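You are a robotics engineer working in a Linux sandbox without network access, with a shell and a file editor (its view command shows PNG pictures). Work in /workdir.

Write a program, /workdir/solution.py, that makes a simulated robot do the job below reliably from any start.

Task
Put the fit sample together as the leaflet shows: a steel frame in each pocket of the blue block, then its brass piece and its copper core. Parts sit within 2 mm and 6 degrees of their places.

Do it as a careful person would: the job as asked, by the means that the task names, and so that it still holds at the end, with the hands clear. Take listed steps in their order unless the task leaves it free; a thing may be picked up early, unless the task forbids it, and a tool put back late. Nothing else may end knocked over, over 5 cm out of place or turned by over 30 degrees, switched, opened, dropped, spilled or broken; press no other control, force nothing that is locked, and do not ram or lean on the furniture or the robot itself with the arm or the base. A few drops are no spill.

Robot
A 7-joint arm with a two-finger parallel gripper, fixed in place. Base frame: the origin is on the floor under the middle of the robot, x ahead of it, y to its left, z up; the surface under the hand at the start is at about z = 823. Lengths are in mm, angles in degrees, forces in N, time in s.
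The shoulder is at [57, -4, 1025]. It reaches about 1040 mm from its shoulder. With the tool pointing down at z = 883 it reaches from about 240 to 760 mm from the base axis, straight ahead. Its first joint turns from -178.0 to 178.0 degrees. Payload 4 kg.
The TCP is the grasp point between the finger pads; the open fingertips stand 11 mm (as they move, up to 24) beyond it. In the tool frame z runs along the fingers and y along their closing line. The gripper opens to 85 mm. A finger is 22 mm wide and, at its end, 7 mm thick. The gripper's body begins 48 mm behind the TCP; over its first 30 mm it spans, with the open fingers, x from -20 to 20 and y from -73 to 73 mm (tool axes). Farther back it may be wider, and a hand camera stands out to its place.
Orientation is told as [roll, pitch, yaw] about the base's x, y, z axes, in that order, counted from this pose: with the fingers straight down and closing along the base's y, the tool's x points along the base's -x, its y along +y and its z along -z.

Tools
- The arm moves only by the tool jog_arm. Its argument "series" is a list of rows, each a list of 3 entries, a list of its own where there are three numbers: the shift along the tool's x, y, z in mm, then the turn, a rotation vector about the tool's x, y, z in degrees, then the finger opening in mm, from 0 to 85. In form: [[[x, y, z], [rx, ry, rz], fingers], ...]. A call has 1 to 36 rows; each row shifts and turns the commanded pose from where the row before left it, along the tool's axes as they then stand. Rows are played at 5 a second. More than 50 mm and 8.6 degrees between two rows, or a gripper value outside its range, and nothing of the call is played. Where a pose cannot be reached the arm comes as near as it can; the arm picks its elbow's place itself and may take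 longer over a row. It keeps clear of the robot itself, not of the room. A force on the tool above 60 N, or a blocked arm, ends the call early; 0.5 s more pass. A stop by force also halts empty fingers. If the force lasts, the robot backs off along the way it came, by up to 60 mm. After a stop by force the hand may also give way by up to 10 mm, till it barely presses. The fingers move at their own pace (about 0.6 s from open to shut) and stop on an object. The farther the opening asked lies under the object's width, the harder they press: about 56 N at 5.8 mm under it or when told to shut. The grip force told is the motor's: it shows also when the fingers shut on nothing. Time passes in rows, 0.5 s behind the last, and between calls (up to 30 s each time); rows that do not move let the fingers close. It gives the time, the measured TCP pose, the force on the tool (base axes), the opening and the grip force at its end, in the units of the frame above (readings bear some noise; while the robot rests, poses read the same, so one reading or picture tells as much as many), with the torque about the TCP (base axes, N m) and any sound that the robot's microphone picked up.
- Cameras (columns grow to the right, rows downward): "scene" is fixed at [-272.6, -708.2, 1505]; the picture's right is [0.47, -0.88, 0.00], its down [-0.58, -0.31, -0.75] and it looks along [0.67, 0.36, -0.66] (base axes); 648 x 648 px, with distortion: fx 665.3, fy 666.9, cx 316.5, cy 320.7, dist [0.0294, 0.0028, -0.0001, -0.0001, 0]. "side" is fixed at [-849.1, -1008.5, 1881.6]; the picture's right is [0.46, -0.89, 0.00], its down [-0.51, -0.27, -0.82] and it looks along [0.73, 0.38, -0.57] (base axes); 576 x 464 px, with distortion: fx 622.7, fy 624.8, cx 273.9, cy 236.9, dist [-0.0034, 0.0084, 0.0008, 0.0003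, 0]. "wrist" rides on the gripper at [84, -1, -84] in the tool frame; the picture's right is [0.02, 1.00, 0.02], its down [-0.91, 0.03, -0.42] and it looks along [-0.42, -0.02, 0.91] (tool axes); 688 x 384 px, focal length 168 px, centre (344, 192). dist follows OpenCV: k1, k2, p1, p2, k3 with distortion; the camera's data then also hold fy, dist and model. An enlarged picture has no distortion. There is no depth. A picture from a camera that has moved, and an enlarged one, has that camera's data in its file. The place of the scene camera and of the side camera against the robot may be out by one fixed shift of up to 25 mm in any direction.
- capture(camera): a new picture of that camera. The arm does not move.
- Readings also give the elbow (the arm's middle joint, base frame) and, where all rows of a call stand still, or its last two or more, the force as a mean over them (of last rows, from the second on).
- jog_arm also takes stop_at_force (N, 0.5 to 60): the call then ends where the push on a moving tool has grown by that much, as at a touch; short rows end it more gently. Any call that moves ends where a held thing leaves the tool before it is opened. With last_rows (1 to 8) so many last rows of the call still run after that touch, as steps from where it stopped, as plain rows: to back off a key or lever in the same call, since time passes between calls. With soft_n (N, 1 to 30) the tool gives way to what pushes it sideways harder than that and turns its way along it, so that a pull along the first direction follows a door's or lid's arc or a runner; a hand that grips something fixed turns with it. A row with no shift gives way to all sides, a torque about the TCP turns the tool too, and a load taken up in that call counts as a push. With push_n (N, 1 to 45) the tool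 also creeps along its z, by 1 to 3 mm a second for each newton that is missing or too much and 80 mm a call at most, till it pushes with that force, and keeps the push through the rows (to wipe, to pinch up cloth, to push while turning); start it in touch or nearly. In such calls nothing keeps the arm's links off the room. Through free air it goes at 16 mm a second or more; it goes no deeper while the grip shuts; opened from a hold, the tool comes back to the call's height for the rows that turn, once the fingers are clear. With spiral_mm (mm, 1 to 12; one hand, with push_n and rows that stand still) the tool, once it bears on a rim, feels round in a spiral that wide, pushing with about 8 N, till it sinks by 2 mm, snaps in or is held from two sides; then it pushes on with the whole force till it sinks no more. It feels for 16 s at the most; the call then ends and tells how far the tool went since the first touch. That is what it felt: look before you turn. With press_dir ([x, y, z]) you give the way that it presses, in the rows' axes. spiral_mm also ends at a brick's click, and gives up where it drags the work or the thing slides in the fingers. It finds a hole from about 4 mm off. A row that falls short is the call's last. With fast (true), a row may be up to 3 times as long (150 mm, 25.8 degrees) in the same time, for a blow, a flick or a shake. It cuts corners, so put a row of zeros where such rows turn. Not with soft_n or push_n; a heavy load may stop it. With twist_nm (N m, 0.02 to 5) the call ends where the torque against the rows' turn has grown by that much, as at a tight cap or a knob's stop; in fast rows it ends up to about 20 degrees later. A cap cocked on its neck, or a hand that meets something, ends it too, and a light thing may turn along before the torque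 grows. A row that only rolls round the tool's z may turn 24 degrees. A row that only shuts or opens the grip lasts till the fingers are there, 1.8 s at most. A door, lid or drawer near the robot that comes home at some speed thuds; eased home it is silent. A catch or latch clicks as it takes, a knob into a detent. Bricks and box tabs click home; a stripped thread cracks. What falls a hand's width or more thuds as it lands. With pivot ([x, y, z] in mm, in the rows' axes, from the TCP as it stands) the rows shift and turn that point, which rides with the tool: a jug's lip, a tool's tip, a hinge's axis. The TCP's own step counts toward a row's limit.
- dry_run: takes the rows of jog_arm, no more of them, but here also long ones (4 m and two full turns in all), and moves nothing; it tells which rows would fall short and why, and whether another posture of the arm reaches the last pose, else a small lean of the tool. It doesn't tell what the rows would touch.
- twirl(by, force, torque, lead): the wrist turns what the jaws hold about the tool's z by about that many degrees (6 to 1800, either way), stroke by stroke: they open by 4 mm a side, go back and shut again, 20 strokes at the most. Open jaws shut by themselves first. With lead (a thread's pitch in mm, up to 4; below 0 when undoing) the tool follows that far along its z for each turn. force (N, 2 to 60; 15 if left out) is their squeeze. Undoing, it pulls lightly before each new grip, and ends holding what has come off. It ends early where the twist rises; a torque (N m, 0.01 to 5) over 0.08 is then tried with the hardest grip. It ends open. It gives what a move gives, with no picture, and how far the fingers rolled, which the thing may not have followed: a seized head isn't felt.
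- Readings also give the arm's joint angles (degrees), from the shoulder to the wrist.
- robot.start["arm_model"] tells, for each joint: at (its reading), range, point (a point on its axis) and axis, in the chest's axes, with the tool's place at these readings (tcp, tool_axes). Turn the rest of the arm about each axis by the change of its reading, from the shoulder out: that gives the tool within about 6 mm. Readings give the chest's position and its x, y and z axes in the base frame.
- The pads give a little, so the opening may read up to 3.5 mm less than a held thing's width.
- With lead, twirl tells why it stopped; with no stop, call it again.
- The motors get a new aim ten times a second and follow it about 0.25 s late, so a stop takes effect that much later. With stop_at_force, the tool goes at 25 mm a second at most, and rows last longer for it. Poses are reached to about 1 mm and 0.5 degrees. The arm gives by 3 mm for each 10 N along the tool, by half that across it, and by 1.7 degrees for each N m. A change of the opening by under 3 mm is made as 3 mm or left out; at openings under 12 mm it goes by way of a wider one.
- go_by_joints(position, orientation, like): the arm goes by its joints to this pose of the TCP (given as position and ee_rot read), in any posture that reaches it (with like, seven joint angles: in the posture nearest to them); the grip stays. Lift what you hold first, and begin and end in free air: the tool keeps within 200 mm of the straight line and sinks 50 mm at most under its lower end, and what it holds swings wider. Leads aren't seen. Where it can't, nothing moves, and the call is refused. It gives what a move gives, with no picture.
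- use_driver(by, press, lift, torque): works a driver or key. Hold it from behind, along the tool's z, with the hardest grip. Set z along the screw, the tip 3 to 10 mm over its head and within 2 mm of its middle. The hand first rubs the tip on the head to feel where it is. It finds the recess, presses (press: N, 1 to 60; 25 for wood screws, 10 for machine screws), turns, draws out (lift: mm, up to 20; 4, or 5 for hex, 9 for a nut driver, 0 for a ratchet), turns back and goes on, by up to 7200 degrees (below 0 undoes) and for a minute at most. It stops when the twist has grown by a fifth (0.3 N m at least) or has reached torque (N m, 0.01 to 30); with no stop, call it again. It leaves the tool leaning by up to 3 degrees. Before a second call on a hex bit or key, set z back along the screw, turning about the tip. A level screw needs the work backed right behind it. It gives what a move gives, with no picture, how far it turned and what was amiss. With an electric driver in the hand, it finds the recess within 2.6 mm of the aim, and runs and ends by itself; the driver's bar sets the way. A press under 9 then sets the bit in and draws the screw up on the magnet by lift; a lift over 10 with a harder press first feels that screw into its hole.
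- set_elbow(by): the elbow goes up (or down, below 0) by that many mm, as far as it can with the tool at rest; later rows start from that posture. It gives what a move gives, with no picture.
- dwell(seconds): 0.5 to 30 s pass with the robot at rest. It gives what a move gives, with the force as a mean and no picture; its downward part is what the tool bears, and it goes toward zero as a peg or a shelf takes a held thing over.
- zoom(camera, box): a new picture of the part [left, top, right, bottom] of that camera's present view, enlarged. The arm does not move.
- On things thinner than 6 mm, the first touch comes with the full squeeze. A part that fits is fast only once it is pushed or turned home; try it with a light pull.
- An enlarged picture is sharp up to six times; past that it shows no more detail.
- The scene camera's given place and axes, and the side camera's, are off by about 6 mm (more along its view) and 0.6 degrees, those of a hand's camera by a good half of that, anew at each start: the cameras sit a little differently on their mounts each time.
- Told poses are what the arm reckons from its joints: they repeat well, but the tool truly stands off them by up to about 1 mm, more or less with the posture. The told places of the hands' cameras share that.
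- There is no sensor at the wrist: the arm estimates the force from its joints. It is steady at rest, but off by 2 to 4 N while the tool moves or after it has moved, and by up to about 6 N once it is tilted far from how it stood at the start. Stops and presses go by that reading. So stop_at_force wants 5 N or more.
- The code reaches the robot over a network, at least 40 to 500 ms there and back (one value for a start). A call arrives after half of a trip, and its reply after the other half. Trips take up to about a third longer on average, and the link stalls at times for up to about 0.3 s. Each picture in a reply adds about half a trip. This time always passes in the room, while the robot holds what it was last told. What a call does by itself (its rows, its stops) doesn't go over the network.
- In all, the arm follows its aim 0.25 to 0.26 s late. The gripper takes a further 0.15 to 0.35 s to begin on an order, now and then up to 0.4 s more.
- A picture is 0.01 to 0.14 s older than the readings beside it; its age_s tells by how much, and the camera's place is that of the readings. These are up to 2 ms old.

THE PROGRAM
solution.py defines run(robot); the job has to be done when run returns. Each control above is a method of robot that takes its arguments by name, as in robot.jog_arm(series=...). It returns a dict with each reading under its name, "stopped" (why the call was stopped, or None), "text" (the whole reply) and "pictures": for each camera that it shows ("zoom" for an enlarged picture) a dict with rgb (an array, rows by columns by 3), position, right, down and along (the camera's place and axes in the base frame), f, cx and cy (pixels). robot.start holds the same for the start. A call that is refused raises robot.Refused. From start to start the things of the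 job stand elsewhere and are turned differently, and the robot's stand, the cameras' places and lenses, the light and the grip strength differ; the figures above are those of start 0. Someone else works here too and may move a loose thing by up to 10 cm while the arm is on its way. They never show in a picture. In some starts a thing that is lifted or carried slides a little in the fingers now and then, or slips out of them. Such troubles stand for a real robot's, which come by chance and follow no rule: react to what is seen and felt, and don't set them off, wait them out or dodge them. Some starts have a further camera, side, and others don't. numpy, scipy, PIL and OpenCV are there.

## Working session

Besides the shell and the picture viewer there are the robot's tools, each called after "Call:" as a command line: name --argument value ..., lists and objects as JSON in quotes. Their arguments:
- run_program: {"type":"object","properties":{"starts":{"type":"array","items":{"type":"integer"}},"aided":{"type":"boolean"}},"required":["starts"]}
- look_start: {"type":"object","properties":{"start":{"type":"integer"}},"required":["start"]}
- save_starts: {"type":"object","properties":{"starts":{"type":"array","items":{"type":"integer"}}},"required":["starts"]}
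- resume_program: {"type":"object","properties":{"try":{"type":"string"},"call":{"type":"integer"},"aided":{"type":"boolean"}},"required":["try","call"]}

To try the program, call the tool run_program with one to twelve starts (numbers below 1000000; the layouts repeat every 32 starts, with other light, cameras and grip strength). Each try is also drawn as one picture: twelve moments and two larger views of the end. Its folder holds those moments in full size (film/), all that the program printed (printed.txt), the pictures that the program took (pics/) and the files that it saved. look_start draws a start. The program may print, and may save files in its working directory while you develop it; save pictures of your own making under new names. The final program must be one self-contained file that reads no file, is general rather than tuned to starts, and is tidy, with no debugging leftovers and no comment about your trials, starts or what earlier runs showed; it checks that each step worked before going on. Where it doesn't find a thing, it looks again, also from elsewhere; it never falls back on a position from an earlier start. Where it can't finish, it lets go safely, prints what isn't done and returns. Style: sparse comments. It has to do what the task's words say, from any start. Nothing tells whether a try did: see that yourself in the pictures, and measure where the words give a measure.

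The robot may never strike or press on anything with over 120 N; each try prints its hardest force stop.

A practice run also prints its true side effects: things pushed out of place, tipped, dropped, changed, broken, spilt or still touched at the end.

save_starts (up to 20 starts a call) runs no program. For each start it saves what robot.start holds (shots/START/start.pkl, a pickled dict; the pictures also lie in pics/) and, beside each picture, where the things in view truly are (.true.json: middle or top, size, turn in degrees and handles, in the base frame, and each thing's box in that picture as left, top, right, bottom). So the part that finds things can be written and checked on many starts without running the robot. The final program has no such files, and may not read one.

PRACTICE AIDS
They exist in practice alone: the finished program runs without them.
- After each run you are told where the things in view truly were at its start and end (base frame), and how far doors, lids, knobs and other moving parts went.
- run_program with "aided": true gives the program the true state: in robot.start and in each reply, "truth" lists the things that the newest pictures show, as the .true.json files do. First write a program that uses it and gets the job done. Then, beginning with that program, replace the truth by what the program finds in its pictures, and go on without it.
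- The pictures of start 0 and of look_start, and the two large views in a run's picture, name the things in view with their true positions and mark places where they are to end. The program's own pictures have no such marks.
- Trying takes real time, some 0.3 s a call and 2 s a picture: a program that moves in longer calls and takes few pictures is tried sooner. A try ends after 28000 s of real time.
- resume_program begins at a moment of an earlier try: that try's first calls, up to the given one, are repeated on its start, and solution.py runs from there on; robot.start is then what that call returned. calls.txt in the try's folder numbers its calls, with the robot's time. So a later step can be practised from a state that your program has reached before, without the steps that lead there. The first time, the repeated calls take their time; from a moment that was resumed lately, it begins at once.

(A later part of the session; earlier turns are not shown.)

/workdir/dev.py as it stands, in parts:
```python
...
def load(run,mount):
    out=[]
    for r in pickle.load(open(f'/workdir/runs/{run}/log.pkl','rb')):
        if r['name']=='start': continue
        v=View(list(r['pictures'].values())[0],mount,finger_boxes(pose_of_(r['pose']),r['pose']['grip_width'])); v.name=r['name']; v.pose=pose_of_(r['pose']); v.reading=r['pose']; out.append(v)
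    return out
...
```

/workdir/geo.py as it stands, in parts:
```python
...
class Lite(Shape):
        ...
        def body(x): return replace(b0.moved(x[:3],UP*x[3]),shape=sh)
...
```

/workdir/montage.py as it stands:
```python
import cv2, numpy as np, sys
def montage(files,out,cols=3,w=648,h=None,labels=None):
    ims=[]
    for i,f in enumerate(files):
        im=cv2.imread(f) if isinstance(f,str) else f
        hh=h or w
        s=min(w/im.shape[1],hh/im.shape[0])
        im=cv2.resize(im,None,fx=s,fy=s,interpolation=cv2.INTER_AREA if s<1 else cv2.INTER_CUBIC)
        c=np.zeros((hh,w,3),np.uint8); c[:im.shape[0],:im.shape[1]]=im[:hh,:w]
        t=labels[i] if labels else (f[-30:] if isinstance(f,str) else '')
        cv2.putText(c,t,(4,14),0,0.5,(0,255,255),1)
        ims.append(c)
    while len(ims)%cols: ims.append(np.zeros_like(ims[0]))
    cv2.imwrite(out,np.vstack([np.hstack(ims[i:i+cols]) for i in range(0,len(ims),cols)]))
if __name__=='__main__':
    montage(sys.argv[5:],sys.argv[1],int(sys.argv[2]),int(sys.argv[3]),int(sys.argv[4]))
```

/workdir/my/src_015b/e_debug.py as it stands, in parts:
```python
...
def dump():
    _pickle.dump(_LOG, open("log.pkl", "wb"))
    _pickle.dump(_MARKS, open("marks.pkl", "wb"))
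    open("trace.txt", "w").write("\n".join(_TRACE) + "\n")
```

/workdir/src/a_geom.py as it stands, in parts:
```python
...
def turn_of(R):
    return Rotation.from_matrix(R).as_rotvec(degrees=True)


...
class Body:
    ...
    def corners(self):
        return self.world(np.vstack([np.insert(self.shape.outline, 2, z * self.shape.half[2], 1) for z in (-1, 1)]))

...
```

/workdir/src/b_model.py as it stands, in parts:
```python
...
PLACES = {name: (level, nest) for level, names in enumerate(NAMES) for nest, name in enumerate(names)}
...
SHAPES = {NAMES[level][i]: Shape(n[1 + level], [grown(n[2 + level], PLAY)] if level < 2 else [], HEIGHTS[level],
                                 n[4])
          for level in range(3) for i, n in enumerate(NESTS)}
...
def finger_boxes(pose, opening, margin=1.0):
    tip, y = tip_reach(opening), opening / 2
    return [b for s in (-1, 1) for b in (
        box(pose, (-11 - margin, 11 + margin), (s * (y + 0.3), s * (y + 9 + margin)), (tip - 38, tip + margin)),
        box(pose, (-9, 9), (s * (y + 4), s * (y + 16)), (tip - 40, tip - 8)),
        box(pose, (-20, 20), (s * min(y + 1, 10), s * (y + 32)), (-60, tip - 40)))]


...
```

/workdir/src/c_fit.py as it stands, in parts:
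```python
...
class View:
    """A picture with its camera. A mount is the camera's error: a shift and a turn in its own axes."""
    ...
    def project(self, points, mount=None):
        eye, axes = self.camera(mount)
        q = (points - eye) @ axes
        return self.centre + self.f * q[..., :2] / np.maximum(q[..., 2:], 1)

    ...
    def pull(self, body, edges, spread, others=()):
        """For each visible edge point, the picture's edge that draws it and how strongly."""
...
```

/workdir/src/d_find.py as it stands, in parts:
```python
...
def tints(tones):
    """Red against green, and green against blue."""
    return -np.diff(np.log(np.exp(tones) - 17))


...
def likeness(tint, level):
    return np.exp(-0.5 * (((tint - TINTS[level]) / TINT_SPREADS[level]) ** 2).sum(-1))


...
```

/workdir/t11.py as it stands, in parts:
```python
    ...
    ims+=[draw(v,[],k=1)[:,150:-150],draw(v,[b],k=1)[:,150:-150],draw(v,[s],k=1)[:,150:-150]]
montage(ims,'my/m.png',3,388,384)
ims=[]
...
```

```bash
cd /workdir && cat > t13.py <<'E'
from dev import *
O=pickle.load(open('my/h1.pkl','rb'))+pickle.load(open('my/h2.pkl','rb')); print(len(O))
def hull(v,b): return cv2.fillConvexPoly(np.zeros(v.rgb.shape[:2],np.uint8),cv2.convexHull(v.project(b.corners()).astype(np.int32)),1)>0
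R=[]; ims=[]
for run,i,n,s,(pic,mount,pose,w,wood),B in O:
    v=View(pic,mount,finger_boxes(pose,w)); ref,body,*fits=[Body(SHAPES[n],*b) for b in B]
    m=np.minimum(1,4*likeness(tints(v.tone)-wood,PLACES[n][0]))
    clear=~np.any([hull(v,f) for f in v.fingers],0); A=[]
    if not s and 'core' in n: ims.append(np.hstack([v.rgb[:,200:-200,::-1],np.uint8(255*m*(.5+.5*clear))[:,200:-200,None].repeat(3,2)]))
    for f in fits:
        w=v.pull(f,f.shape.coarse,.5)[3]; h=hull(v,f)&clear
        A.append((w.sum()/(len(w)+5),np.minimum(1,w/.5).sum()/(len(w)+2),m[h].sum()/(h.sum()+m[clear&~h].sum()+1),np.linalg.norm(f.p-ref.p),np.linalg.norm(turn_of(f.R@ref.R.T)),np.linalg.norm(f.p-body.p),np.linalg.norm(turn_of(f.R@body.R.T)),(f.p-body.p)@pose[1][:,2]))
    R.append((run,i,n,s,np.array(A)))
pickle.dump(R,open('my/hs.pkl','wb')); montage(ims[::2][:35],'my/m.png',7,216,144)
E
python t13.py; cat > t14.py <<'E'
import pickle,numpy as np
np.set_printoptions(precision=2,suppress=True,linewidth=200)
O=pickle.load(open('my/hs.pkl','rb'))
bads=[lambda r,l=l:r[3]>l[0] or r[4]>l[1] for l in ((2.5,3),(5,7))]
print('oracle',[sum(all(bad(r) for r in A) for *_,s,A in O if s==k) for bad in bads for k in (0,1)])
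for col in (0,1):
    for w in (0,.5,1,2):
      for pen in (.02,.05,.08):
        e=np.zeros((2,2),int)
        for run,i,n,s,A in O:
            sc=A[:,col]+w*A[:,2]-np.r_[0,.01,[pen]*(len(A)-2)]
            for k,bad in enumerate(bads): e[k,s]+=bad(A[sc.argmax()])
        print(col,w,pen,e.ravel(),end=' | ')
      print()
for col in (0,1,2): print(np.sort([A[0,col] for *_,s,A in O if not s])[[0,1,2,5,10,20,40,60]])
E
python t14.py
```

```text
180
oracle [1, 5, 0, 2]
0 0 0.02 [32 32  8 12] | 0 0 0.05 [17 26  2 10] | 0 0 0.08 [ 5 24  0 11] | 
0 0.5 0.02 [31 31  8  9] | 0 0.5 0.05 [18 23  3  6] | 0 0.5 0.08 [ 5 22  1  6] | 
0 1 0.02 [32 28  8  9] | 0 1 0.05 [19 21  4  7] | 0 1 0.08 [ 6 21  2  7] | 
0 2 0.02 [35 30  9 11] | 0 2 0.05 [19 24  4  9] | 0 2 0.08 [ 7 23  3  9] | 
1 0 0.02 [19 31  6 16] | 1 0 0.05 [ 4 25  1 13] | 1 0 0.08 [ 2 24  0 13] | 
1 0.5 0.02 [18 28  6 12] | 1 0.5 0.05 [ 5 24  2  8] | 1 0.5 0.08 [ 2 22  0  8] | 
1 1 0.02 [19 24  6 11] | 1 1 0.05 [ 5 18  2  7] | 1 1 0.08 [ 2 17  0  7] | 
1 2 0.02 [26 27 11 10] | 1 2 0.05 [ 7 22  4  8] | 1 2 0.08 [ 4 21  2  8] | 
[0.67 0.7  0.7  0.73 0.75 0.77 0.8  0.81]
[0.86 0.87 0.87 0.89 0.9  0.91 0.93 0.94]
[0.34 0.34 0.36 0.42 0.51 0.54 0.67 0.75]
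```

View /workdir/my/m.png

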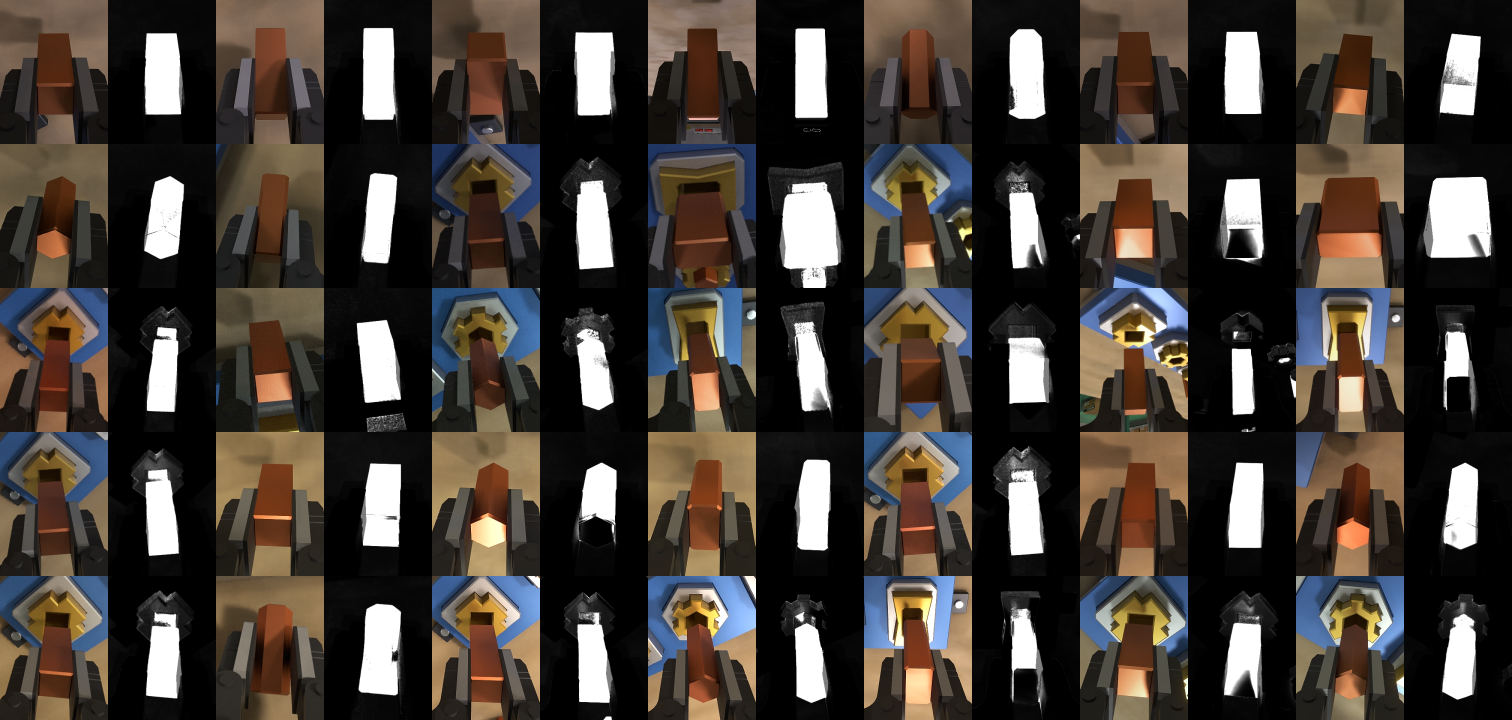

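```bash
cd /workdir && wc -l src/*.py && cat src/h_job.py
```

```text
  192 src/a_geom.py
   67 src/b_model.py
  137 src/c_fit.py
  211 src/d_find.py
   34 src/e_debug.py
  190 src/f_arm.py
  248 src/g_scene.py
  405 src/h_job.py
 1484 total
# ---------------------------------------------------------------- the job

@dataclass
class Grasp:
    pose: tuple
    width: float
    opening: float
    cost: float


def closing_lines(name, body):
    """Directions along which the fingers can close on a part."""
    level, nest = PLACES[name]
    faces = [body.R @ spin(face + angle)[:, 0] for face in GRIP_FACES[level][nest]
             for angle in range(0, 360, 360 // body.shape.symmetry)]
    lines = [line for line in faces if abs(line[2]) < 0.45]
    if not lines:
        lines = [way * unit(np.cross(body.axis, UP)) for way in (1, -1)]
    return lines + [way * body.axis for way in (1, -1) if body.lean > 70]


def width_between(body, R):
    """How wide a part is between two fingers with these axes."""
    points = (body.world(body.shape.fine[0]) - body.p) @ R
    across = points @ unit(np.cross(body.axis @ R, (0, 1, 0)))
    return np.ptp(points[np.abs(across) < 11, 1])


class Job(Bench):
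    def __init__(self, robot):
        super().__init__(robot)
        self.missing, self.area, self.last_support = set(), None, 0.0

    def goal(self, name, body):
        """The part as it is to sit in the block."""
        p = self.block.world(np.array([NESTS[PLACES[name][1]][0], 0, 0]))
        p[2] = self.block.top - POCKET * self.block.scale[2] + body.shape.half[2] * body.scale[2]
        return replace(body, p=p, R=self.block.R)

    def seat(self, name):
        level, nest = PLACES[name]
        return self.parts[NAMES[level - 1][nest]] if level else self.block

    def fingertips(self, name, R, share):
        """Where the fingertips go to take a part with these tool axes and this share of the full depth."""
        body, dip = self.parts[name], 11 * abs(R[2, 0])
        if body.lean > 45:
            anchor, sink = body.p, min(9 * share, body.p[2] - self.table - 2.5 - dip)
        else:
            sink = (GRIP_DEPTHS[PLACES[name][0]] * body.scale[2] * share - dip * 0.6) / 2
            anchor = body.p + body.axis * (body.shape.half[2] * body.scale[2] - sink)
        tips = anchor + np.append(np.clip(sink / -R[2, 2], 6, 14) * R[:2, 2], -sink)
        return tips - R[:, 1] * ((tips - anchor) @ R[:, 1])

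    def grasps(self, name, offset, reliefs, hovering):
        """The ways to take a part where it is, that far off its middle; the best first."""
        arm, body, found = self.arm, self.parts[name], []
        for line, tilt in itertools.product(closing_lines(name, body), range(-35, 75, 5)):
            heading, options = bearing(line) + 90, []
            R = tipping(line * (1, 1, 0), line) @ attitude(heading, tilt)
            width = width_between(body, R)
            for spare, share in itertools.product((16, 10, 6), (1, 0.7)):
                tips = self.fingertips(name, R, share) + offset * spin(heading)[:, 0]
                pose, opening = (tips - tip_reach(width) * R[:, 2], R), min(85, width + spare)
                points = np.vstack([hand_at(pose, opening), hand_at(pose, width)])
                if reliefs[0].headroom(points) > 1.5:
                    cost = abs(tilt) + 16 - spare + 60 * (1 - share) + 20 * (reliefs[1].headroom(points) < 2)
                    options.append(Grasp(pose, width, opening, cost + 60 * abs(line[2])))
            for grasp in sorted(options, key=lambda option: option.cost)[:1]:
                if arm.steers(grasp.pose, raised(grasp.pose, 45)):
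                    change = hovering * min(25, 3 * arm.error(grasp.pose)[1])
                    found.append(replace(grasp, cost=grasp.cost + arm.strain(grasp.pose) + change))
        return sorted(found, key=lambda grasp: grasp.cost)

    def seatings(self, name, in_hand, width, reliefs):
        """Tool poses that have the held part in its place, with their costs."""
        goal = self.goal(name, in_hand)
        over = turn((180 * (in_hand.R[2, 2] > 0), 0, 0))
        for angle in range(0, 360, 360 // goal.shape.symmetry) if in_hand.lean < 50 else ():
            R = goal.R @ spin(angle) @ over @ in_hand.R.T
            pose = goal.p - R @ in_hand.p, R
            points = np.vstack([hand_at(pose, min(85, width + 8)), hand_at(pose, width)])
            short, crowded = [max(0, 1.5 - relief.headroom(points)) for relief in reliefs]
            depth = self.seat(name).top - goal.foot
            if short < min(18, depth - 4) and self.arm.steers(raised(pose, short), raised(pose, depth + 20)):
                yield self.arm.strain(pose) + short + 20 * (crowded > short + 5), pose

    def free_spots(self, name):
        """Bare places among the things of the sample where the hand can easily take a part, the nearest first."""
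        arm, relief = self.arm, self.relief(7, name)
        disc = np.vstack([repeated([(r, 0)], 24) for r in np.linspace(0, max(SHAPES[name].radius, 25) + 22, 6)])
        spots = []
        for spot in self.middle + lattice(360, 240, 0, step=30) @ self.block.R.T:
            regrip = spot + UP * 45, attitude(arm.azimuth(spot))
            if (cv2.pointPolygonTest(self.area, tuple(spot[:2]), True) > -15 and arm.steers(regrip, raised(regrip, 45))
                    and relief.headroom(spot + np.insert(disc, 2, 1, 1)) > 0):
                spots.append(spot)
        near = self.parts[name].p if name in self.parts else arm.pose[0]
        return sorted(spots, key=lambda spot: np.linalg.norm(spot - near) + 1.2 * np.linalg.norm(spot - self.middle))

    def staging(self, in_hand, width, ups, spots, relief):
        """A tool pose that has the held part on one of the spots, with one of the given tool directions upward."""
        arm = self.arm
        for level in (tipping(up, UP) for up in ups if up[2] < -0.3):
            drop = in_hand.carried(ORIGIN, (np.zeros(3), level))
            for spot, side in itertools.product(spots, sorted(range(-120, 121, 40), key=abs)):
                R = spin(arm.azimuth(spot) + side - heading_of(level)) @ level
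                pose = spot + UP * (drop.p[2] - drop.foot) - R @ in_hand.p, R
                if relief.headroom(hand_at(pose, min(85, width + 10))) > 1 and arm.steers(pose, raised(pose, 45)):
                    return pose
        return None

    def choose_grasp(self, name, to_seat, hovering=False):
        """The best grasp that can seat the part, or else stand it up somewhere better, or else just move it there."""
        body, reliefs = self.parts[name], (self.relief(1 if hovering else 2, name), self.relief(7, name))
        grasps, least, best = [], 130, None
        for offset in (0, 6, -6):
            for grasp in self.grasps(name, offset, reliefs, hovering):
                grasps.append(grasp)
                if to_seat and grasp.cost < least:
                    for cost, _ in self.seatings(name, body.carried(grasp.pose, ORIGIN), grasp.width, reliefs):
                        if grasp.cost + cost < least:
                            least, best = grasp.cost + cost, grasp
            if best:
                trace("grasp", len(grasps), least, best.cost, best.width, best.opening, turn_of(attitude(heading_of(best.pose[1])).T @ best.pose[1]), self.arm.posture(best.pose))
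                return best
        spots = self.free_spots(name)[:25]
        for stand_up, grasp in itertools.product((True, False), grasps):
            in_hand = body.carried(grasp.pose, ORIGIN)
            up = -in_hand.axis if stand_up else grasp.pose[1][2]
            if up[2] < -0.39 and self.staging(in_hand, grasp.width, [up], spots, reliefs[1]):
                trace("stage", stand_up, len(grasps), grasp.cost, grasp.width, grasp.opening, turn_of(attitude(heading_of(grasp.pose[1])).T @ grasp.pose[1]), self.arm.posture(grasp.pose))
                return grasp
        raise Crowded(f"there is no room to take the {name}")

    def clear_over(self, pose, gap=17):
        return raised(pose, max(0, gap - self.relief(2).headroom(self.outline_at(pose))))

    def inspect(self, name, spread=3.0):
        """Looks at a loose part from where the hand is, and notes where exactly it is."""
        body, others = self.parts[name], self.bodies(name)
        views = [self.arm.look(body.corners())]
        if body.lean < 1:
            seen = refine(views, body, others, stretch=0.02, spread=spread)
        else:
            seen = refine(views, body, others, (3, 3, 0.2), (0.5, 0.5, 5), spread=spread)
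        trace("inspect", seen.p - body.p, turn_of(seen.R @ body.R.T), seen.scale, seen.foot - self.table, support(views, seen, others))
        mark("inspect", seen)
        if support(views, seen, others) < 0.45:
            self.lose(name)
        self.parts[name] = seen

    def pick(self, name, to_seat=True):
        arm = self.arm
        grasp = self.choose_grasp(name, to_seat)
        for _ in range(3):
            arm.grip(grasp.opening)
            self.travel(self.clear_over(grasp.pose))
            self.inspect(name)
            grasp = self.choose_grasp(name, to_seat, hovering=True)
            over = np.append(grasp.pose[0][:2], arm.pose[0][2]), grasp.pose[1]
            if max(arm.error(over)) < 8:
                break
        else:
            raise Trouble(f"the {name} does not keep its place")
        arm.grip(grasp.opening)
        arm.settle(over)
        body = self.parts[name]
        if not arm.move(grasp.pose, 5, stop_at_force=10):
            self.lose(name)
        self.inspect(name, 1.5)
        if np.linalg.norm(self.parts[name].p - body.p) > 4:
            raise Trouble(f"the {name} has moved")
        arm.grip(0)
        trace("width", grasp.width, arm.width)
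        if not -9 < arm.width - grasp.width < 4:
            self.lose(name)
        self.held, self.in_hand = name, self.parts.pop(name).carried(arm.pose, ORIGIN)
        self.in_hand, self.last_support = self.in_hand.moved((0, -self.in_hand.p[1], 0)), 0.72
        arm.move(self.clear_over(arm.aim), 8)
        self.measure_held()

    def measure_held(self, also=()):
        """Sees how the part sits in the fingers; gives the view, or None where the part can't be made out."""
        self.check_held()
        arm, body = self.arm, self.in_hand.carried(ORIGIN, self.arm.pose)
        views, axes = [arm.look(np.vstack([body.corners(), *also]), 14)], arm.pose[1]
        freedom = dict(shift=(2, 1, 2), rotation=(1, 4, 1), axes=axes)
        fits = [refine(views, body, spread=spread, **freedom) for spread in (0.8, 2.5)]
        borne, seen = max(((support(views, seen) - 0.02 * i, seen) for i, seen in enumerate(fits)), key=first)
        if borne < self.last_support - 0.06 or np.abs(seen.corners() - body.corners()).max() > 1.5:
            sight = unit(body.p - views[0].camera()[0])
            turns = [turn(axes[:, 1] * swing) @ body.R @ spin(roll) for swing in range(-60, 61, 5)
                     for roll in ((0, 30) if body.shape.symmetry == 6 else (0,))]
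            shifts = np.outer(lattice(24, step=1), np.cross(sight, axes[:, 1]))
            for depth in range(-12, 25, 4):
                slid = best_fit(views, body.moved(sight * depth), turns, shifts, tries=2, **freedom)
                borne, seen = max((borne, seen), (slid[0] - 0.08, slid[1]), key=first)
        trace("held", (seen.p - body.p) @ arm.pose[1], turn_of(seen.R @ body.R.T) @ arm.pose[1], borne)
        mark("held", seen)
        if borne < 0.4:
            return None
        self.in_hand, self.last_support = seen.carried(arm.pose, ORIGIN), support(views, seen)
        return views[0]

    def deliver(self, name):
        """Puts the held part in its place or, where that does not work, stands it on the table."""
        arm, reliefs, touches = self.arm, (self.relief(2), self.relief(7)), 0
        for _ in range(6):
            seatings = [(cost + arm.error(pose)[1] / 30, pose)
                        for cost, pose in self.seatings(name, self.in_hand, arm.width, reliefs)]
            if not seatings or touches > 2:
                break
            pose = min(seatings, key=first)[1]
            goal = self.in_hand.carried(ORIGIN, pose)
            self.travel(self.clear_over(pose))
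            if self.line_up(name, goal, pose):
                if self.lower_in(name, goal, feel=touches > 0):
                    self.release()
                    if not self.confirm(name):
                        self.lose(name)
                    return
                touches += 1
            arm.move(self.clear_over(arm.aim), 5)
            self.check_held()
        self.stand_aside()

    def drift(self, view, part):
        """How far off their known places one view shows the block and the other parts in it."""
        fixed = [self.block] + [self.parts[name] for name in self.seated if SHAPES[name] is not part.shape]
        return fit(lambda x: [(view, body.moved(x), [part] + [other.moved(x) for other in fixed if other is not body])
                              for body in fixed], (1, 1, 1), narrowing(1.2))

    def line_up(self, name, goal, planned):
        """Brings the held part just over its seat, judging both in the same picture; false if it has slid much."""
        arm, seat = self.arm, self.seat(name)
        for look in range(5):
            view = self.measure_held([goal.moved(UP * 5).corners()])
            R = goal.R @ self.in_hand.R.T
            if view is None or np.linalg.norm(turn_of(R @ planned[1].T)) > 6:
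                break
            shift = self.drift(view, self.in_hand.carried(ORIGIN, arm.pose))
            over = goal.p + shift + UP * (seat.top + 4 - goal.foot) - R @ self.in_hand.p, R
            trace("line up", shift, over[0] - arm.pose[0], arm.error(over)[1])
            mark("line", self.in_hand.carried(ORIGIN, arm.pose), self.block.moved(shift))
            close = max(arm.error(over)) < 1.5
            if not close:
                arm.move((np.append(over[0][:2], max(over[0][2], arm.pose[0][2])), R))
                if not arm.move(over, 4, stop_at_force=10):
                    break
            arm.settle(over)
            if close and look:
                return True
        return False

    def lower_in(self, name, goal, feel):
        """Lowers the held part into its seat as far as the fingers have room."""
        arm, relief = self.arm, self.relief(2)

        def to_go():
            fingers = relief.headroom(hand_at(arm.pose, arm.width)) - 1.5
            return min(fingers, self.in_hand.carried(ORIGIN, arm.pose).foot - goal.foot)

        for force in (10, 20, None) if feel else (None,):
            if arm.move(raised(arm.aim, -np.clip(to_go(), 0, 8)), 1.5, stop_at_force=12) and to_go() > 0.5:
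                arm.move(raised(arm.aim, -to_go()), 3, stop_at_force=20)
            self.check_held()
            trace("lowered", to_go())
            if to_go() < 2.5:
                return True
            if force:
                arm.feel_in(force)
        return False

    def stand_aside(self):
        """Puts the held part down on a free spot of the table, upright if the hand can do so."""
        arm = self.arm
        for _ in range(3):
            pose = self.staging(self.in_hand, arm.width, [-self.in_hand.axis, arm.pose[1][2], -UP],
                                self.free_spots(self.held), self.relief(7))
            if pose is None:
                raise Trouble(f"there is no room to put the {self.held} down")
            goal = self.in_hand.carried(ORIGIN, pose)
            self.travel(self.clear_over(pose))
            self.measure_held()
            R = goal.R @ self.in_hand.R.T
            if np.linalg.norm(turn_of(R @ pose[1].T)) < 5:
                pose = goal.p - R @ self.in_hand.p, R
                break
        arm.move(self.clear_over(pose))
        for force in (8, 16):
            if arm.pose[0][2] > pose[0][2] + 2:
                arm.move(raised(pose, -1.5), 2, stop_at_force=force)
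        self.check_held()
        self.release()

    def release(self):
        arm = self.arm
        self.let_go()
        arm.grip(arm.width + 9)
        arm.move(self.clear_over(arm.aim), 8)

    def sits(self, name):
        """Whether a picture from where the hand is shows the part in its place."""
        goal, others = self.goal(name, self.parts[name]), self.bodies(name)
        views = [self.arm.look(goal.corners(), 15)]
        goal = goal.moved(self.drift(views[0], goal))
        seen = refine(views, goal, others, (0.1, 0.1, 3), (0, 0, 1), spread=1.5)
        trace("confirm", seen.p - goal.p, support(views, seen, others))
        mark("confirm", seen)
        return support(views, seen, others) > 0.45 and np.linalg.norm(seen.p - goal.p) < 2.5

    def confirm(self, name):
        goal = self.goal(name, self.parts[name])
        if np.linalg.norm((self.parts[name].p - goal.p)[:2]) < 5 and self.sits(name):
            self.parts[name] = goal
            self.seated.add(name)
        return name in self.seated

    def make_room(self, name):
        """Moves the nearest loose part away from one that it crowds."""
        def distance(other):
            return np.linalg.norm(self.parts[other].p - self.parts[name].p)

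        for other in sorted(set(self.parts) - self.seated - {name}, key=distance):
            if distance(other) < 110:
                with contextlib.suppress(Crowded):
                    self.pick(other, to_seat=False)
                    return self.stand_aside()
        self.lose(name)

    def back_off(self):
        arm = self.arm
        if not self.held:
            arm.grip(arm.opening or max(20, arm.width + 9))
        arm.move(self.clear_over(raised(arm.pose, max(0, self.table + 115 - arm.pose[0][2]))), 8)

    def advance(self, name):
        """Takes one run at putting a part in, from whatever state things are in."""
        self.check_held()
        if self.held not in (None, name):
            self.stand_aside()
        if self.held is None:
            for other in PLACES.keys() - self.parts - self.missing:
                if other not in self.parts and not self.search(other):
                    self.missing.add(other)
            if name not in self.parts or self.confirm(name):
                return
            try:
                self.pick(name)
            except Crowded:
                return self.make_room(name)
        self.deliver(name)

    def install(self, name):
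        self.missing.discard(name)
        for _ in range(5):
            if name in self.seated | self.missing:
                return
            trace("=====", name)
            try:
                self.advance(name)
            except (Trouble, self.robot.Refused) as trouble:
                trace("TROUBLE", repr(trouble))
                self.back_off()

    def do(self):
        views = self.find_block()
        self.survey()
        self.calibrate(views)
        self.area = cv2.convexHull(np.float32(np.vstack([body.corners()[:, :2] for body in self.bodies()])))
        for names in NAMES:
            for name in names * 3:
                self.install(name)
            if not self.seated.issuperset(names):
                raise Trouble("a step of the leaflet could not be finished")
        for nest in zip(*NAMES):
            self.face(self.parts[nest[0]].p, 0, 45, 70)
            self.seated -= {name for name in nest if not self.sits(name)}

    def withdraw(self):
        """Puts down what the hand may still hold, and takes the hand clear."""
        arm = self.arm
        if self.held:
            with contextlib.suppress(Trouble):
                self.stand_aside()
        if self.held:
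            arm.move(raised(arm.pose, self.table - self.in_hand.carried(ORIGIN, arm.pose).foot), 3, stop_at_force=10)
            self.release()
        if self.clutter is not None:
            self.back_off()
            self.face(self.block.p, 0, 10, 180)


def run(robot):
    job = Job(robot)
    for stage in (job.do, job.withdraw):
        try:
            stage()
        except (Trouble, robot.Refused) as trouble:
            print(f"Stopped: {trouble}.")
        finally:
            dump()
    left = [name for name in PLACES if name not in job.seated]
    print(f"Not done, not seen in place: {', '.join(left)}." if left else "All nine parts are seen in their places.")
```

```bash
cd /workdir && cat src/a_geom.py src/b_model.py src/c_fit.py
```

```text
"""Assembles the fit sample: three steel frames, then their brass pieces, then their copper cores."""
import contextlib
import functools
import itertools
import operator
from dataclasses import dataclass, replace

import cv2
import numpy as np
from numpy.lib.stride_tricks import sliding_window_view
from scipy import ndimage
from scipy.spatial import KDTree
from scipy.spatial.transform import Rotation

UP = np.array([0.0, 0.0, 1.0])
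ORIGIN = np.zeros(3), np.eye(3)
TOOL_DOWN = np.diag([-1.0, 1.0, -1.0])


class Trouble(Exception):
    """A step did not work."""


class Crowded(Trouble):
    """The hand has no room to take a part."""


first = operator.itemgetter(0)


# ---------------------------------------------------------------- geometry

def turn(vector):
    return Rotation.from_rotvec(np.array(vector, float), degrees=True).as_matrix()


def turn_of(R):
    return Rotation.from_matrix(R).as_rotvec(degrees=True)


def spin(angle):
    return turn(UP * angle)


def tipping(start, end):
    """The least turn that takes one direction to another."""
    return Rotation.align_vectors(end, start)[0].as_matrix()


def bearing(v):
    return np.degrees(np.arctan2(v[1], v[0]))


def wrap(angle, period=360):
    return (angle + period / 2) % period - period / 2


def unit(v):
    return v / np.maximum(np.linalg.norm(v, axis=-1, keepdims=True), 1e-9)


def repeated(points, times):
    return np.vstack([np.array(points, float) @ spin(360 * i / times)[:2, :2].T for i in range(times)])


def oblong(width, length, cut=0.0):
    x, y = width / 2, length / 2
    return repeated([(x, y - cut), (x - cut, y), (cut - x, y), (-x, y - cut)] if cut else [(x, y), (-x, y)], 2)


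def hexagon(flats, corner):
    return repeated([spin(corner)[:2, 0] * flats / np.sqrt(3)], 6)


def grown(ring, by):
    """The polygon with each side moved to its right: outward for an anticlockwise one."""
    side = unit(np.roll(ring, -1, 0) - ring)
    after = np.stack([side[:, 1], -side[:, 0]], 1)
    before = np.roll(after, 1, 0)
    return ring + by * (before + after) / (1 + (before * after).sum(1, keepdims=True))


def along_lines(starts, ends, step):
    """Evenly spaced points on line segments, with the segments' directions."""
    counts = np.maximum(1, np.round(np.linalg.norm(ends - starts, axis=1) / step)).astype(int)
    line = np.repeat(np.arange(len(counts)), counts)
    share = np.concatenate([(np.arange(n) + 0.5) / n for n in counts])[:, None]
    return starts[line] + share * (ends - starts)[line], unit(ends - starts)[line]


class Shape:
    """A chamfered prism along z with through holes, centred on the origin."""
    CELL = 0.25

    def __init__(self, outline, holes, height, symmetry=1, chamfer=1.0, step=1.5):
        self.outline, self.height, self.symmetry, self.chamfer = outline, height, symmetry, chamfer
        self.rings = [outline] + [hole[::-1] for hole in holes]
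        self.radius = np.linalg.norm(outline, axis=1).max()
        self.half = np.append(np.abs(outline).max(0), height / 2)
        self.fine = self._edges([(1, 0), (0, 1)], step)
        self.coarse = self._edges([(0.4, 0.4)], step * 1.5)
        self.field = self._field()
        cloud = np.random.default_rng(0).uniform(-1, 1, (400, 3)) * self.half
        self.bulk = cloud[self.distance(cloud) < -1]

    def _edges(self, bevel, step):
        starts, ends, chamfer = [], [], self.chamfer
        for ring in self.rings:
            for end, (inward, lower) in itertools.product((1, -1), bevel):
                loop = np.insert(grown(ring, -inward * chamfer), 2, end * (self.height / 2 - lower * chamfer), 1)
                starts.append(loop)
                ends.append(np.roll(loop, -1, 0))
            starts.append(np.insert(ring, 2, chamfer - self.height / 2, 1))
            ends.append(np.insert(ring, 2, self.height / 2 - chamfer, 1))
        return along_lines(np.vstack(starts), np.vstack(ends), step)

    def _field(self):
        x, y = np.meshgrid(*[np.arange(-h - 2, h + 2 + self.CELL, self.CELL) for h in self.half[:2]], indexing="ij")
        distance, inside = np.full(x.shape, np.inf), np.zeros(x.shape, bool)
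        for ring in self.rings:
            for a, b in zip(ring, np.roll(ring, -1, 0)):
                dx, dy, d = x - a[0], y - a[1], b - a
                t = np.clip((dx * d[0] + dy * d[1]) / (d @ d), 0, 1)
                distance = np.minimum(distance, np.hypot(dx - t * d[0], dy - t * d[1]))
                inside ^= ((a[1] > y) != (b[1] > y)) & ((dx * d[1] - dy * d[0]) * d[1] < 0)
        return np.where(inside, -distance, distance)

    def distance(self, points):
        """Signed distance of points from the surface, below zero inside."""
        bound = self.half[:2] + 2
        near = np.clip(points[..., :2], -bound, bound)
        across = ndimage.map_coordinates(self.field, np.moveaxis((near + bound) / self.CELL, -1, 0), order=1,
                                         mode="nearest")
        across = across + np.linalg.norm(points[..., :2] - near, axis=-1)
        beyond = np.abs(points[..., 2]) - self.height / 2
        return np.maximum(np.maximum(across, beyond), (across + beyond + self.chamfer) * 0.707)

    def hides(self, points, eye):
        ray = eye - points
        ray[np.abs(ray) < 1e-6] = 1e-6
        a, b = (self.half - points) / ray, (-self.half - points) / ray
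        enter, leave = np.maximum(np.minimum(a, b).max(1), 0), np.minimum(np.maximum(a, b).min(1), 1)
        hidden = leave > enter
        t = enter[hidden, None] + (leave - enter)[hidden, None] * np.linspace(0.1, 0.99, 20) ** 1.6
        hidden[hidden] = (self.distance(points[hidden, None] + t[..., None] * ray[hidden, None]) < -0.06).any(1)
        return hidden


@dataclass(frozen=True, eq=False)
class Body:
    shape: Shape
    p: np.ndarray
    R: np.ndarray
    scale: np.ndarray

    def world(self, points):
        return (points * self.scale) @ self.R.T + self.p

    def local(self, points):
        return (points - self.p) @ self.R / self.scale

    def moved(self, shift, rotation=(0, 0, 0)):
        return replace(self, p=self.p + shift, R=turn(rotation) @ self.R)

    def carried(self, start, end):
        """Where the body is once a tool that holds it has gone from one pose to another."""
        R = end[1] @ start[1].T
        return replace(self, p=end[0] + R @ (self.p - start[0]), R=R @ self.R)

    def upright(self):
        return replace(self, R=tipping(self.axis, UP) @ self.R)

    def corners(self):
        return self.world(np.vstack([np.insert(self.shape.outline, 2, z * self.shape.half[2], 1) for z in (-1, 1)]))

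    @property
    def top(self):
        return self.corners()[:, 2].max()

    @property
    def foot(self):
        return self.corners()[:, 2].min()

    @property
    def axis(self):
        return self.R[:, 2] * np.copysign(1, self.R[2, 2])

    @property
    def lean(self):
        return np.degrees(np.arccos(min(1.0, self.axis[2])))


# ---------------------------------------------------------------- the sample, at nominal size

SQUARE, HEXAGON, OBLONG = oblong(52, 52, 3), hexagon(52, 30), oblong(46, 66, 6)
CROSS = repeated([(19, -11), (19, 11), (11, 11)], 4)
SPLINED = repeated([(15.25, -4.5), (20, -4.5), (20, 4.5), (15.25, 4.5)], 6)
WAISTED = repeated([(17, -25), (13, 0), (17, 25)], 2)
SQUARE_CORE, HEXAGON_CORE, OBLONG_CORE = repeated([(12, 0)], 4), hexagon(17, 0), oblong(16, 28, 2)
NESTS = [(-76, SQUARE, CROSS, SQUARE_CORE, 4), (0, HEXAGON, SPLINED, HEXAGON_CORE, 6),
         (74, OBLONG, WAISTED, OBLONG_CORE, 2)]
NAMES = [("square frame", "hexagon frame", "oblong frame"), ("cross piece", "splined piece", "waisted piece"),
         ("square core", "hexagon core", "oblong core")]
PLACES = {name: (level, nest) for level, names in enumerate(NAMES) for nest, name in enumerate(names)}
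HEIGHTS = (26, 38, 50)
GRIP_DEPTHS = (15, 20, 22)
GRIP_FACES = [[(0,), (0,), (0, 90)], [(0,), (0,), (0, 90)], [(45,), (30,), (0, 90)]]
TINTS = np.array([(-0.13, -0.24), (0.08, 0.58), (0.41, 0.25)])  # of each metal, against the wooden table
TINT_SPREADS = np.array([(0.08, 0.11), (0.1, 0.26), (0.14, 0.25)])
WORKPLACE = (1150, 760)
PLAY = 0.22
POCKET, BLOCK_TOP = 14, 24
BLOCK = Shape(oblong(230, 94), [grown(n[1], PLAY) + (n[0], 0) for n in NESTS], 15, step=3)
SHAPES = {NAMES[level][i]: Shape(n[1 + level], [grown(n[2 + level], PLAY)] if level < 2 else [], HEIGHTS[level],
                                 n[4])
          for level in range(3) for i, n in enumerate(NESTS)}
BOX = Shape(oblong(20, 20), [], 20, chamfer=0)


def tip_reach(opening):
    """How far the fingertips stand beyond the TCP."""
    return np.interp(opening, [0, 20, 35, 50, 65, 75, 85], [24.3, 24, 23, 21, 17.8, 14.8, 11])


def box(pose, x, y, z):
    bounds = np.array([x, y, z], float)
    return Body(BOX, pose[0] + pose[1] @ bounds.mean(1), pose[1], np.abs(bounds[:, 1] - bounds[:, 0]) / 20)


def finger_boxes(pose, opening, margin=1.0):
    tip, y = tip_reach(opening), opening / 2
    return [b for s in (-1, 1) for b in (
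        box(pose, (-11 - margin, 11 + margin), (s * (y + 0.3), s * (y + 9 + margin)), (tip - 38, tip + margin)),
        box(pose, (-9, 9), (s * (y + 4), s * (y + 16)), (tip - 40, tip - 8)),
        box(pose, (-20, 20), (s * min(y + 1, 10), s * (y + 32)), (-60, tip - 40)))]


@functools.cache
def hand_points(opening):
    """Points on the fingers, the gripper's body, the wrist and the camera, in the tool's frame."""
    def shell(step, *bounds):
        grid = np.stack(np.meshgrid(*[np.linspace(a, b, int(abs(b - a) / step) + 2) for a, b in bounds]), -1)
        outer = np.ones(grid.shape[:3], bool)
        outer[1:-1, 1:-1, 1:-1] = False
        return grid[outer]

    tip, y = tip_reach(opening), opening / 2
    finger = np.vstack([shell(5, (-11, 11), (y, y + 7.5), (tip - 38, tip)),
                        shell(8, (-9, 9), (y + 7, y + 15), (tip - 40, tip - 16)),
                        shell(10, (-18, 18), (y + 3, min(y + 32, 73)), (-48, tip - 42))])
    wrist = [np.insert(repeated([(46, 0)], 20), 2, z, 1) for z in range(-85, -370, -25)]
    return np.vstack([finger, finger * (1, -1, 1), shell(12, (-20, 20), (-73, 73), (-95, -50)), *wrist,
                      shell(12, (45, 115), (-48, 48), (-115, -60))])


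def hand_at(pose, opening):
    return hand_points(round(opening)) @ pose[1].T + pose[0]


# ---------------------------------------------------------------- pictures and model fitting

class View:
    """A picture with its camera. A mount is the camera's error: a shift and a turn in its own axes."""

    def __init__(self, picture, mount=np.zeros(6), fingers=()):
        self.rgb = np.ascontiguousarray(picture["rgb"], np.uint8)
        self.tone = np.log(cv2.GaussianBlur(self.rgb.astype(np.float32), (0, 0), 0.7) + 25)
        self.told = np.array(picture["position"]), np.stack([picture[k] for k in ("right", "down", "along")], 1)
        self.f, self.centre = picture["f"], np.array([picture["cx"], picture["cy"]]) - 0.5
        self.size = np.array(self.rgb.shape[1::-1])
        self.mount, self.fingers = mount, list(fingers)

    def camera(self, mount=None):
        mount = self.mount if mount is None else mount
        return self.told[0] + self.told[1] @ mount[:3], self.told[1] @ turn(mount[3:])

    def project(self, points, mount=None):
        eye, axes = self.camera(mount)
        q = (points - eye) @ axes
        return self.centre + self.f * q[..., :2] / np.maximum(q[..., 2:], 1)

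    def rays(self, pixels):
        return np.insert((pixels - self.centre) / self.f, 2, 1, -1) @ self.camera()[1].T

    def on_plane(self, pixels, z):
        eye, rays = self.camera()[0], self.rays(pixels)
        return eye + rays * (z - eye[2]) / np.minimum(rays[..., 2:], -1e-3)

    def shows(self, pixels, border=2):
        return ((pixels >= border) & (pixels < self.size - 1 - border)).all(-1)

    def plan(self, origin, x_step, y_step, size):
        """The picture's tones laid out on a flat grid, and where it has any."""
        eye, axes = self.camera()
        lens = np.array([[self.f, 0, self.centre[0]], [0, self.f, self.centre[1]], [0, 0, 1]])
        warp = lens @ axes.T @ np.stack([x_step, y_step, origin - eye], 1)
        clear = np.ones(self.rgb.shape[:2], np.uint8)
        for finger in self.fingers:
            cv2.fillConvexPoly(clear, cv2.convexHull(self.project(finger.corners()).astype(np.int32)), 0)
        flags = cv2.INTER_LINEAR | cv2.WARP_INVERSE_MAP
        return (cv2.warpPerspective(self.tone, warp, size, flags=flags, borderMode=cv2.BORDER_REPLICATE),
                cv2.erode(cv2.warpPerspective(clear, warp, size, flags=flags), np.ones((5, 5), np.uint8)) > 0)

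    def tones(self, points):
        pixels = self.project(points)
        columns, rows = pixels[self.shows(pixels)].astype(int).T
        return self.tone[rows, columns]

    def density(self, point):
        """Pixels to a millimetre at that point."""
        eye, axes = self.camera()
        return self.f / max((point - eye) @ axes[:, 2], 30)

    def visible(self, body, edges, others=()):
        """The edge points of a body that are in sight: in its own frame, in the picture, and their normals there."""
        points, directions = edges
        eye = self.camera()[0]
        world = body.world(points)
        pixels = self.project(world)
        run = self.project(body.world(points + directions)) - pixels
        keep = self.shows(pixels) & (np.linalg.norm(run, axis=1) > 0.25 * self.density(body.p))
        for other in (body, *others, *self.fingers):
            keep[keep] = ~other.shape.hides(other.local(world[keep]), other.local(eye))
        return points[keep], pixels[keep], unit(run[keep])[:, ::-1] * (1, -1)

    def crossings(self, pixels, normals, reach):
        """Offsets and strengths (0 to 1) of the picture's edges along each normal."""
        steps = np.arange(-reach - 2, reach + 3)
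        line = (pixels[:, None] + steps[:, None] * normals[:, None]).astype(np.float32)
        side = (normals[:, None, ::-1] * (1, -1)).astype(np.float32)
        lanes = [cv2.remap(self.tone, line + t * side, None, cv2.INTER_LINEAR, borderMode=cv2.BORDER_REPLICATE)
                 for t in (-3, -1, 1, 3)]
        profile = sum(lanes) / 4
        slope = np.linalg.norm(profile[:, 2:] - profile[:, :-2], axis=2) / 2
        skew = np.linalg.norm(lanes[3] + lanes[2] - lanes[1] - lanes[0], axis=2)[:, 2:-2] / 8
        a, b, c = slope[:, :-2], slope[:, 1:-1], slope[:, 2:]
        peak = (b > a) & (b >= c)
        offsets = steps[2:-2] + peak * (c - a) / np.maximum(2 * (2 * b - a - c), 1e-9)
        strength = np.maximum(b - 1.5 * skew, 0) ** 2
        return offsets, peak * strength / (strength + 0.025 ** 2)

    def pull(self, body, edges, spread, others=()):
        """For each visible edge point, the picture's edge that draws it and how strongly."""
        points, pixels, normals = self.visible(body, edges, others)
        if not len(points):
            return points, pixels, normals, np.zeros(0)
        sigma = np.clip(spread * self.density(body.p), 0.8, 18)
        offsets, strengths = self.crossings(pixels, normals, int(2.5 * sigma) + 1)
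        weights = strengths * np.exp(-0.5 * (offsets / sigma) ** 2)
        total = weights.sum(1)
        shift = (weights * offsets).sum(1) / (total + 1e-9)
        return points, pixels + shift[:, None] * normals, normals, np.minimum(total, 1)


def edges_for(body, view, spread):
    return body.shape.fine if spread < 0.5 and view.density(body.p) > 2.5 else body.shape.coarse


def fit(scene, sigmas, spreads, start=None):
    """Finds the parameters x for which scene(x), a list of (view, body, occluders), matches the pictures."""
    sigmas = np.array(sigmas, float)
    x = np.zeros(len(sigmas)) if start is None else np.array(start, float)
    free = np.flatnonzero(sigmas)
    for spread in spreads:
        pulls = [view.pull(body, edges_for(body, view, spread), spread, others) for view, body, others in scene(x)]

        def misses(values):
            return np.concatenate([((view.project(body.world(points)) - goals) * normals).sum(1) * np.sqrt(weights)
                                   for (view, body, _), (points, goals, normals, weights) in zip(scene(values), pulls)])

        miss = misses(x) / 3
        slopes = np.stack([(misses(x + 1e-3 * np.eye(len(x))[i]) / 3 - miss) / 1e-3 for i in free], 1)
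        prior = 1 / sigmas[free] ** 2
        x[free] -= np.linalg.solve(slopes.T @ slopes + np.diag(prior), slopes.T @ miss + prior * x[free])
    return x


def support(views, body, others=(), spread=0.5):
    """The share of a body's visible edges that the pictures bear out."""
    weights = np.concatenate([view.pull(body, body.shape.coarse, spread, others)[3] for view in views])
    return weights.sum() / (len(weights) + 5)


def refine(views, body, others=(), shift=(3, 3, 1), rotation=(0, 0, 5), stretch=0.0, spread=3.0, axes=np.eye(3)):
    """The body laid onto its edges in the pictures, free to move by about the given amounts."""
    def placed(x):
        return replace(body.moved(axes @ x[:3], axes @ x[3:6]), scale=body.scale + UP * x[6])

    x = fit(lambda x: [(view, placed(x), others) for view in views], (*shift, *rotation, stretch), narrowing(spread))
    return placed(x)


def narrowing(spread):
    return np.append(np.geomspace(spread, 0.2, int(np.log(spread / 0.2) / 0.3) + 2), 0.2)
```

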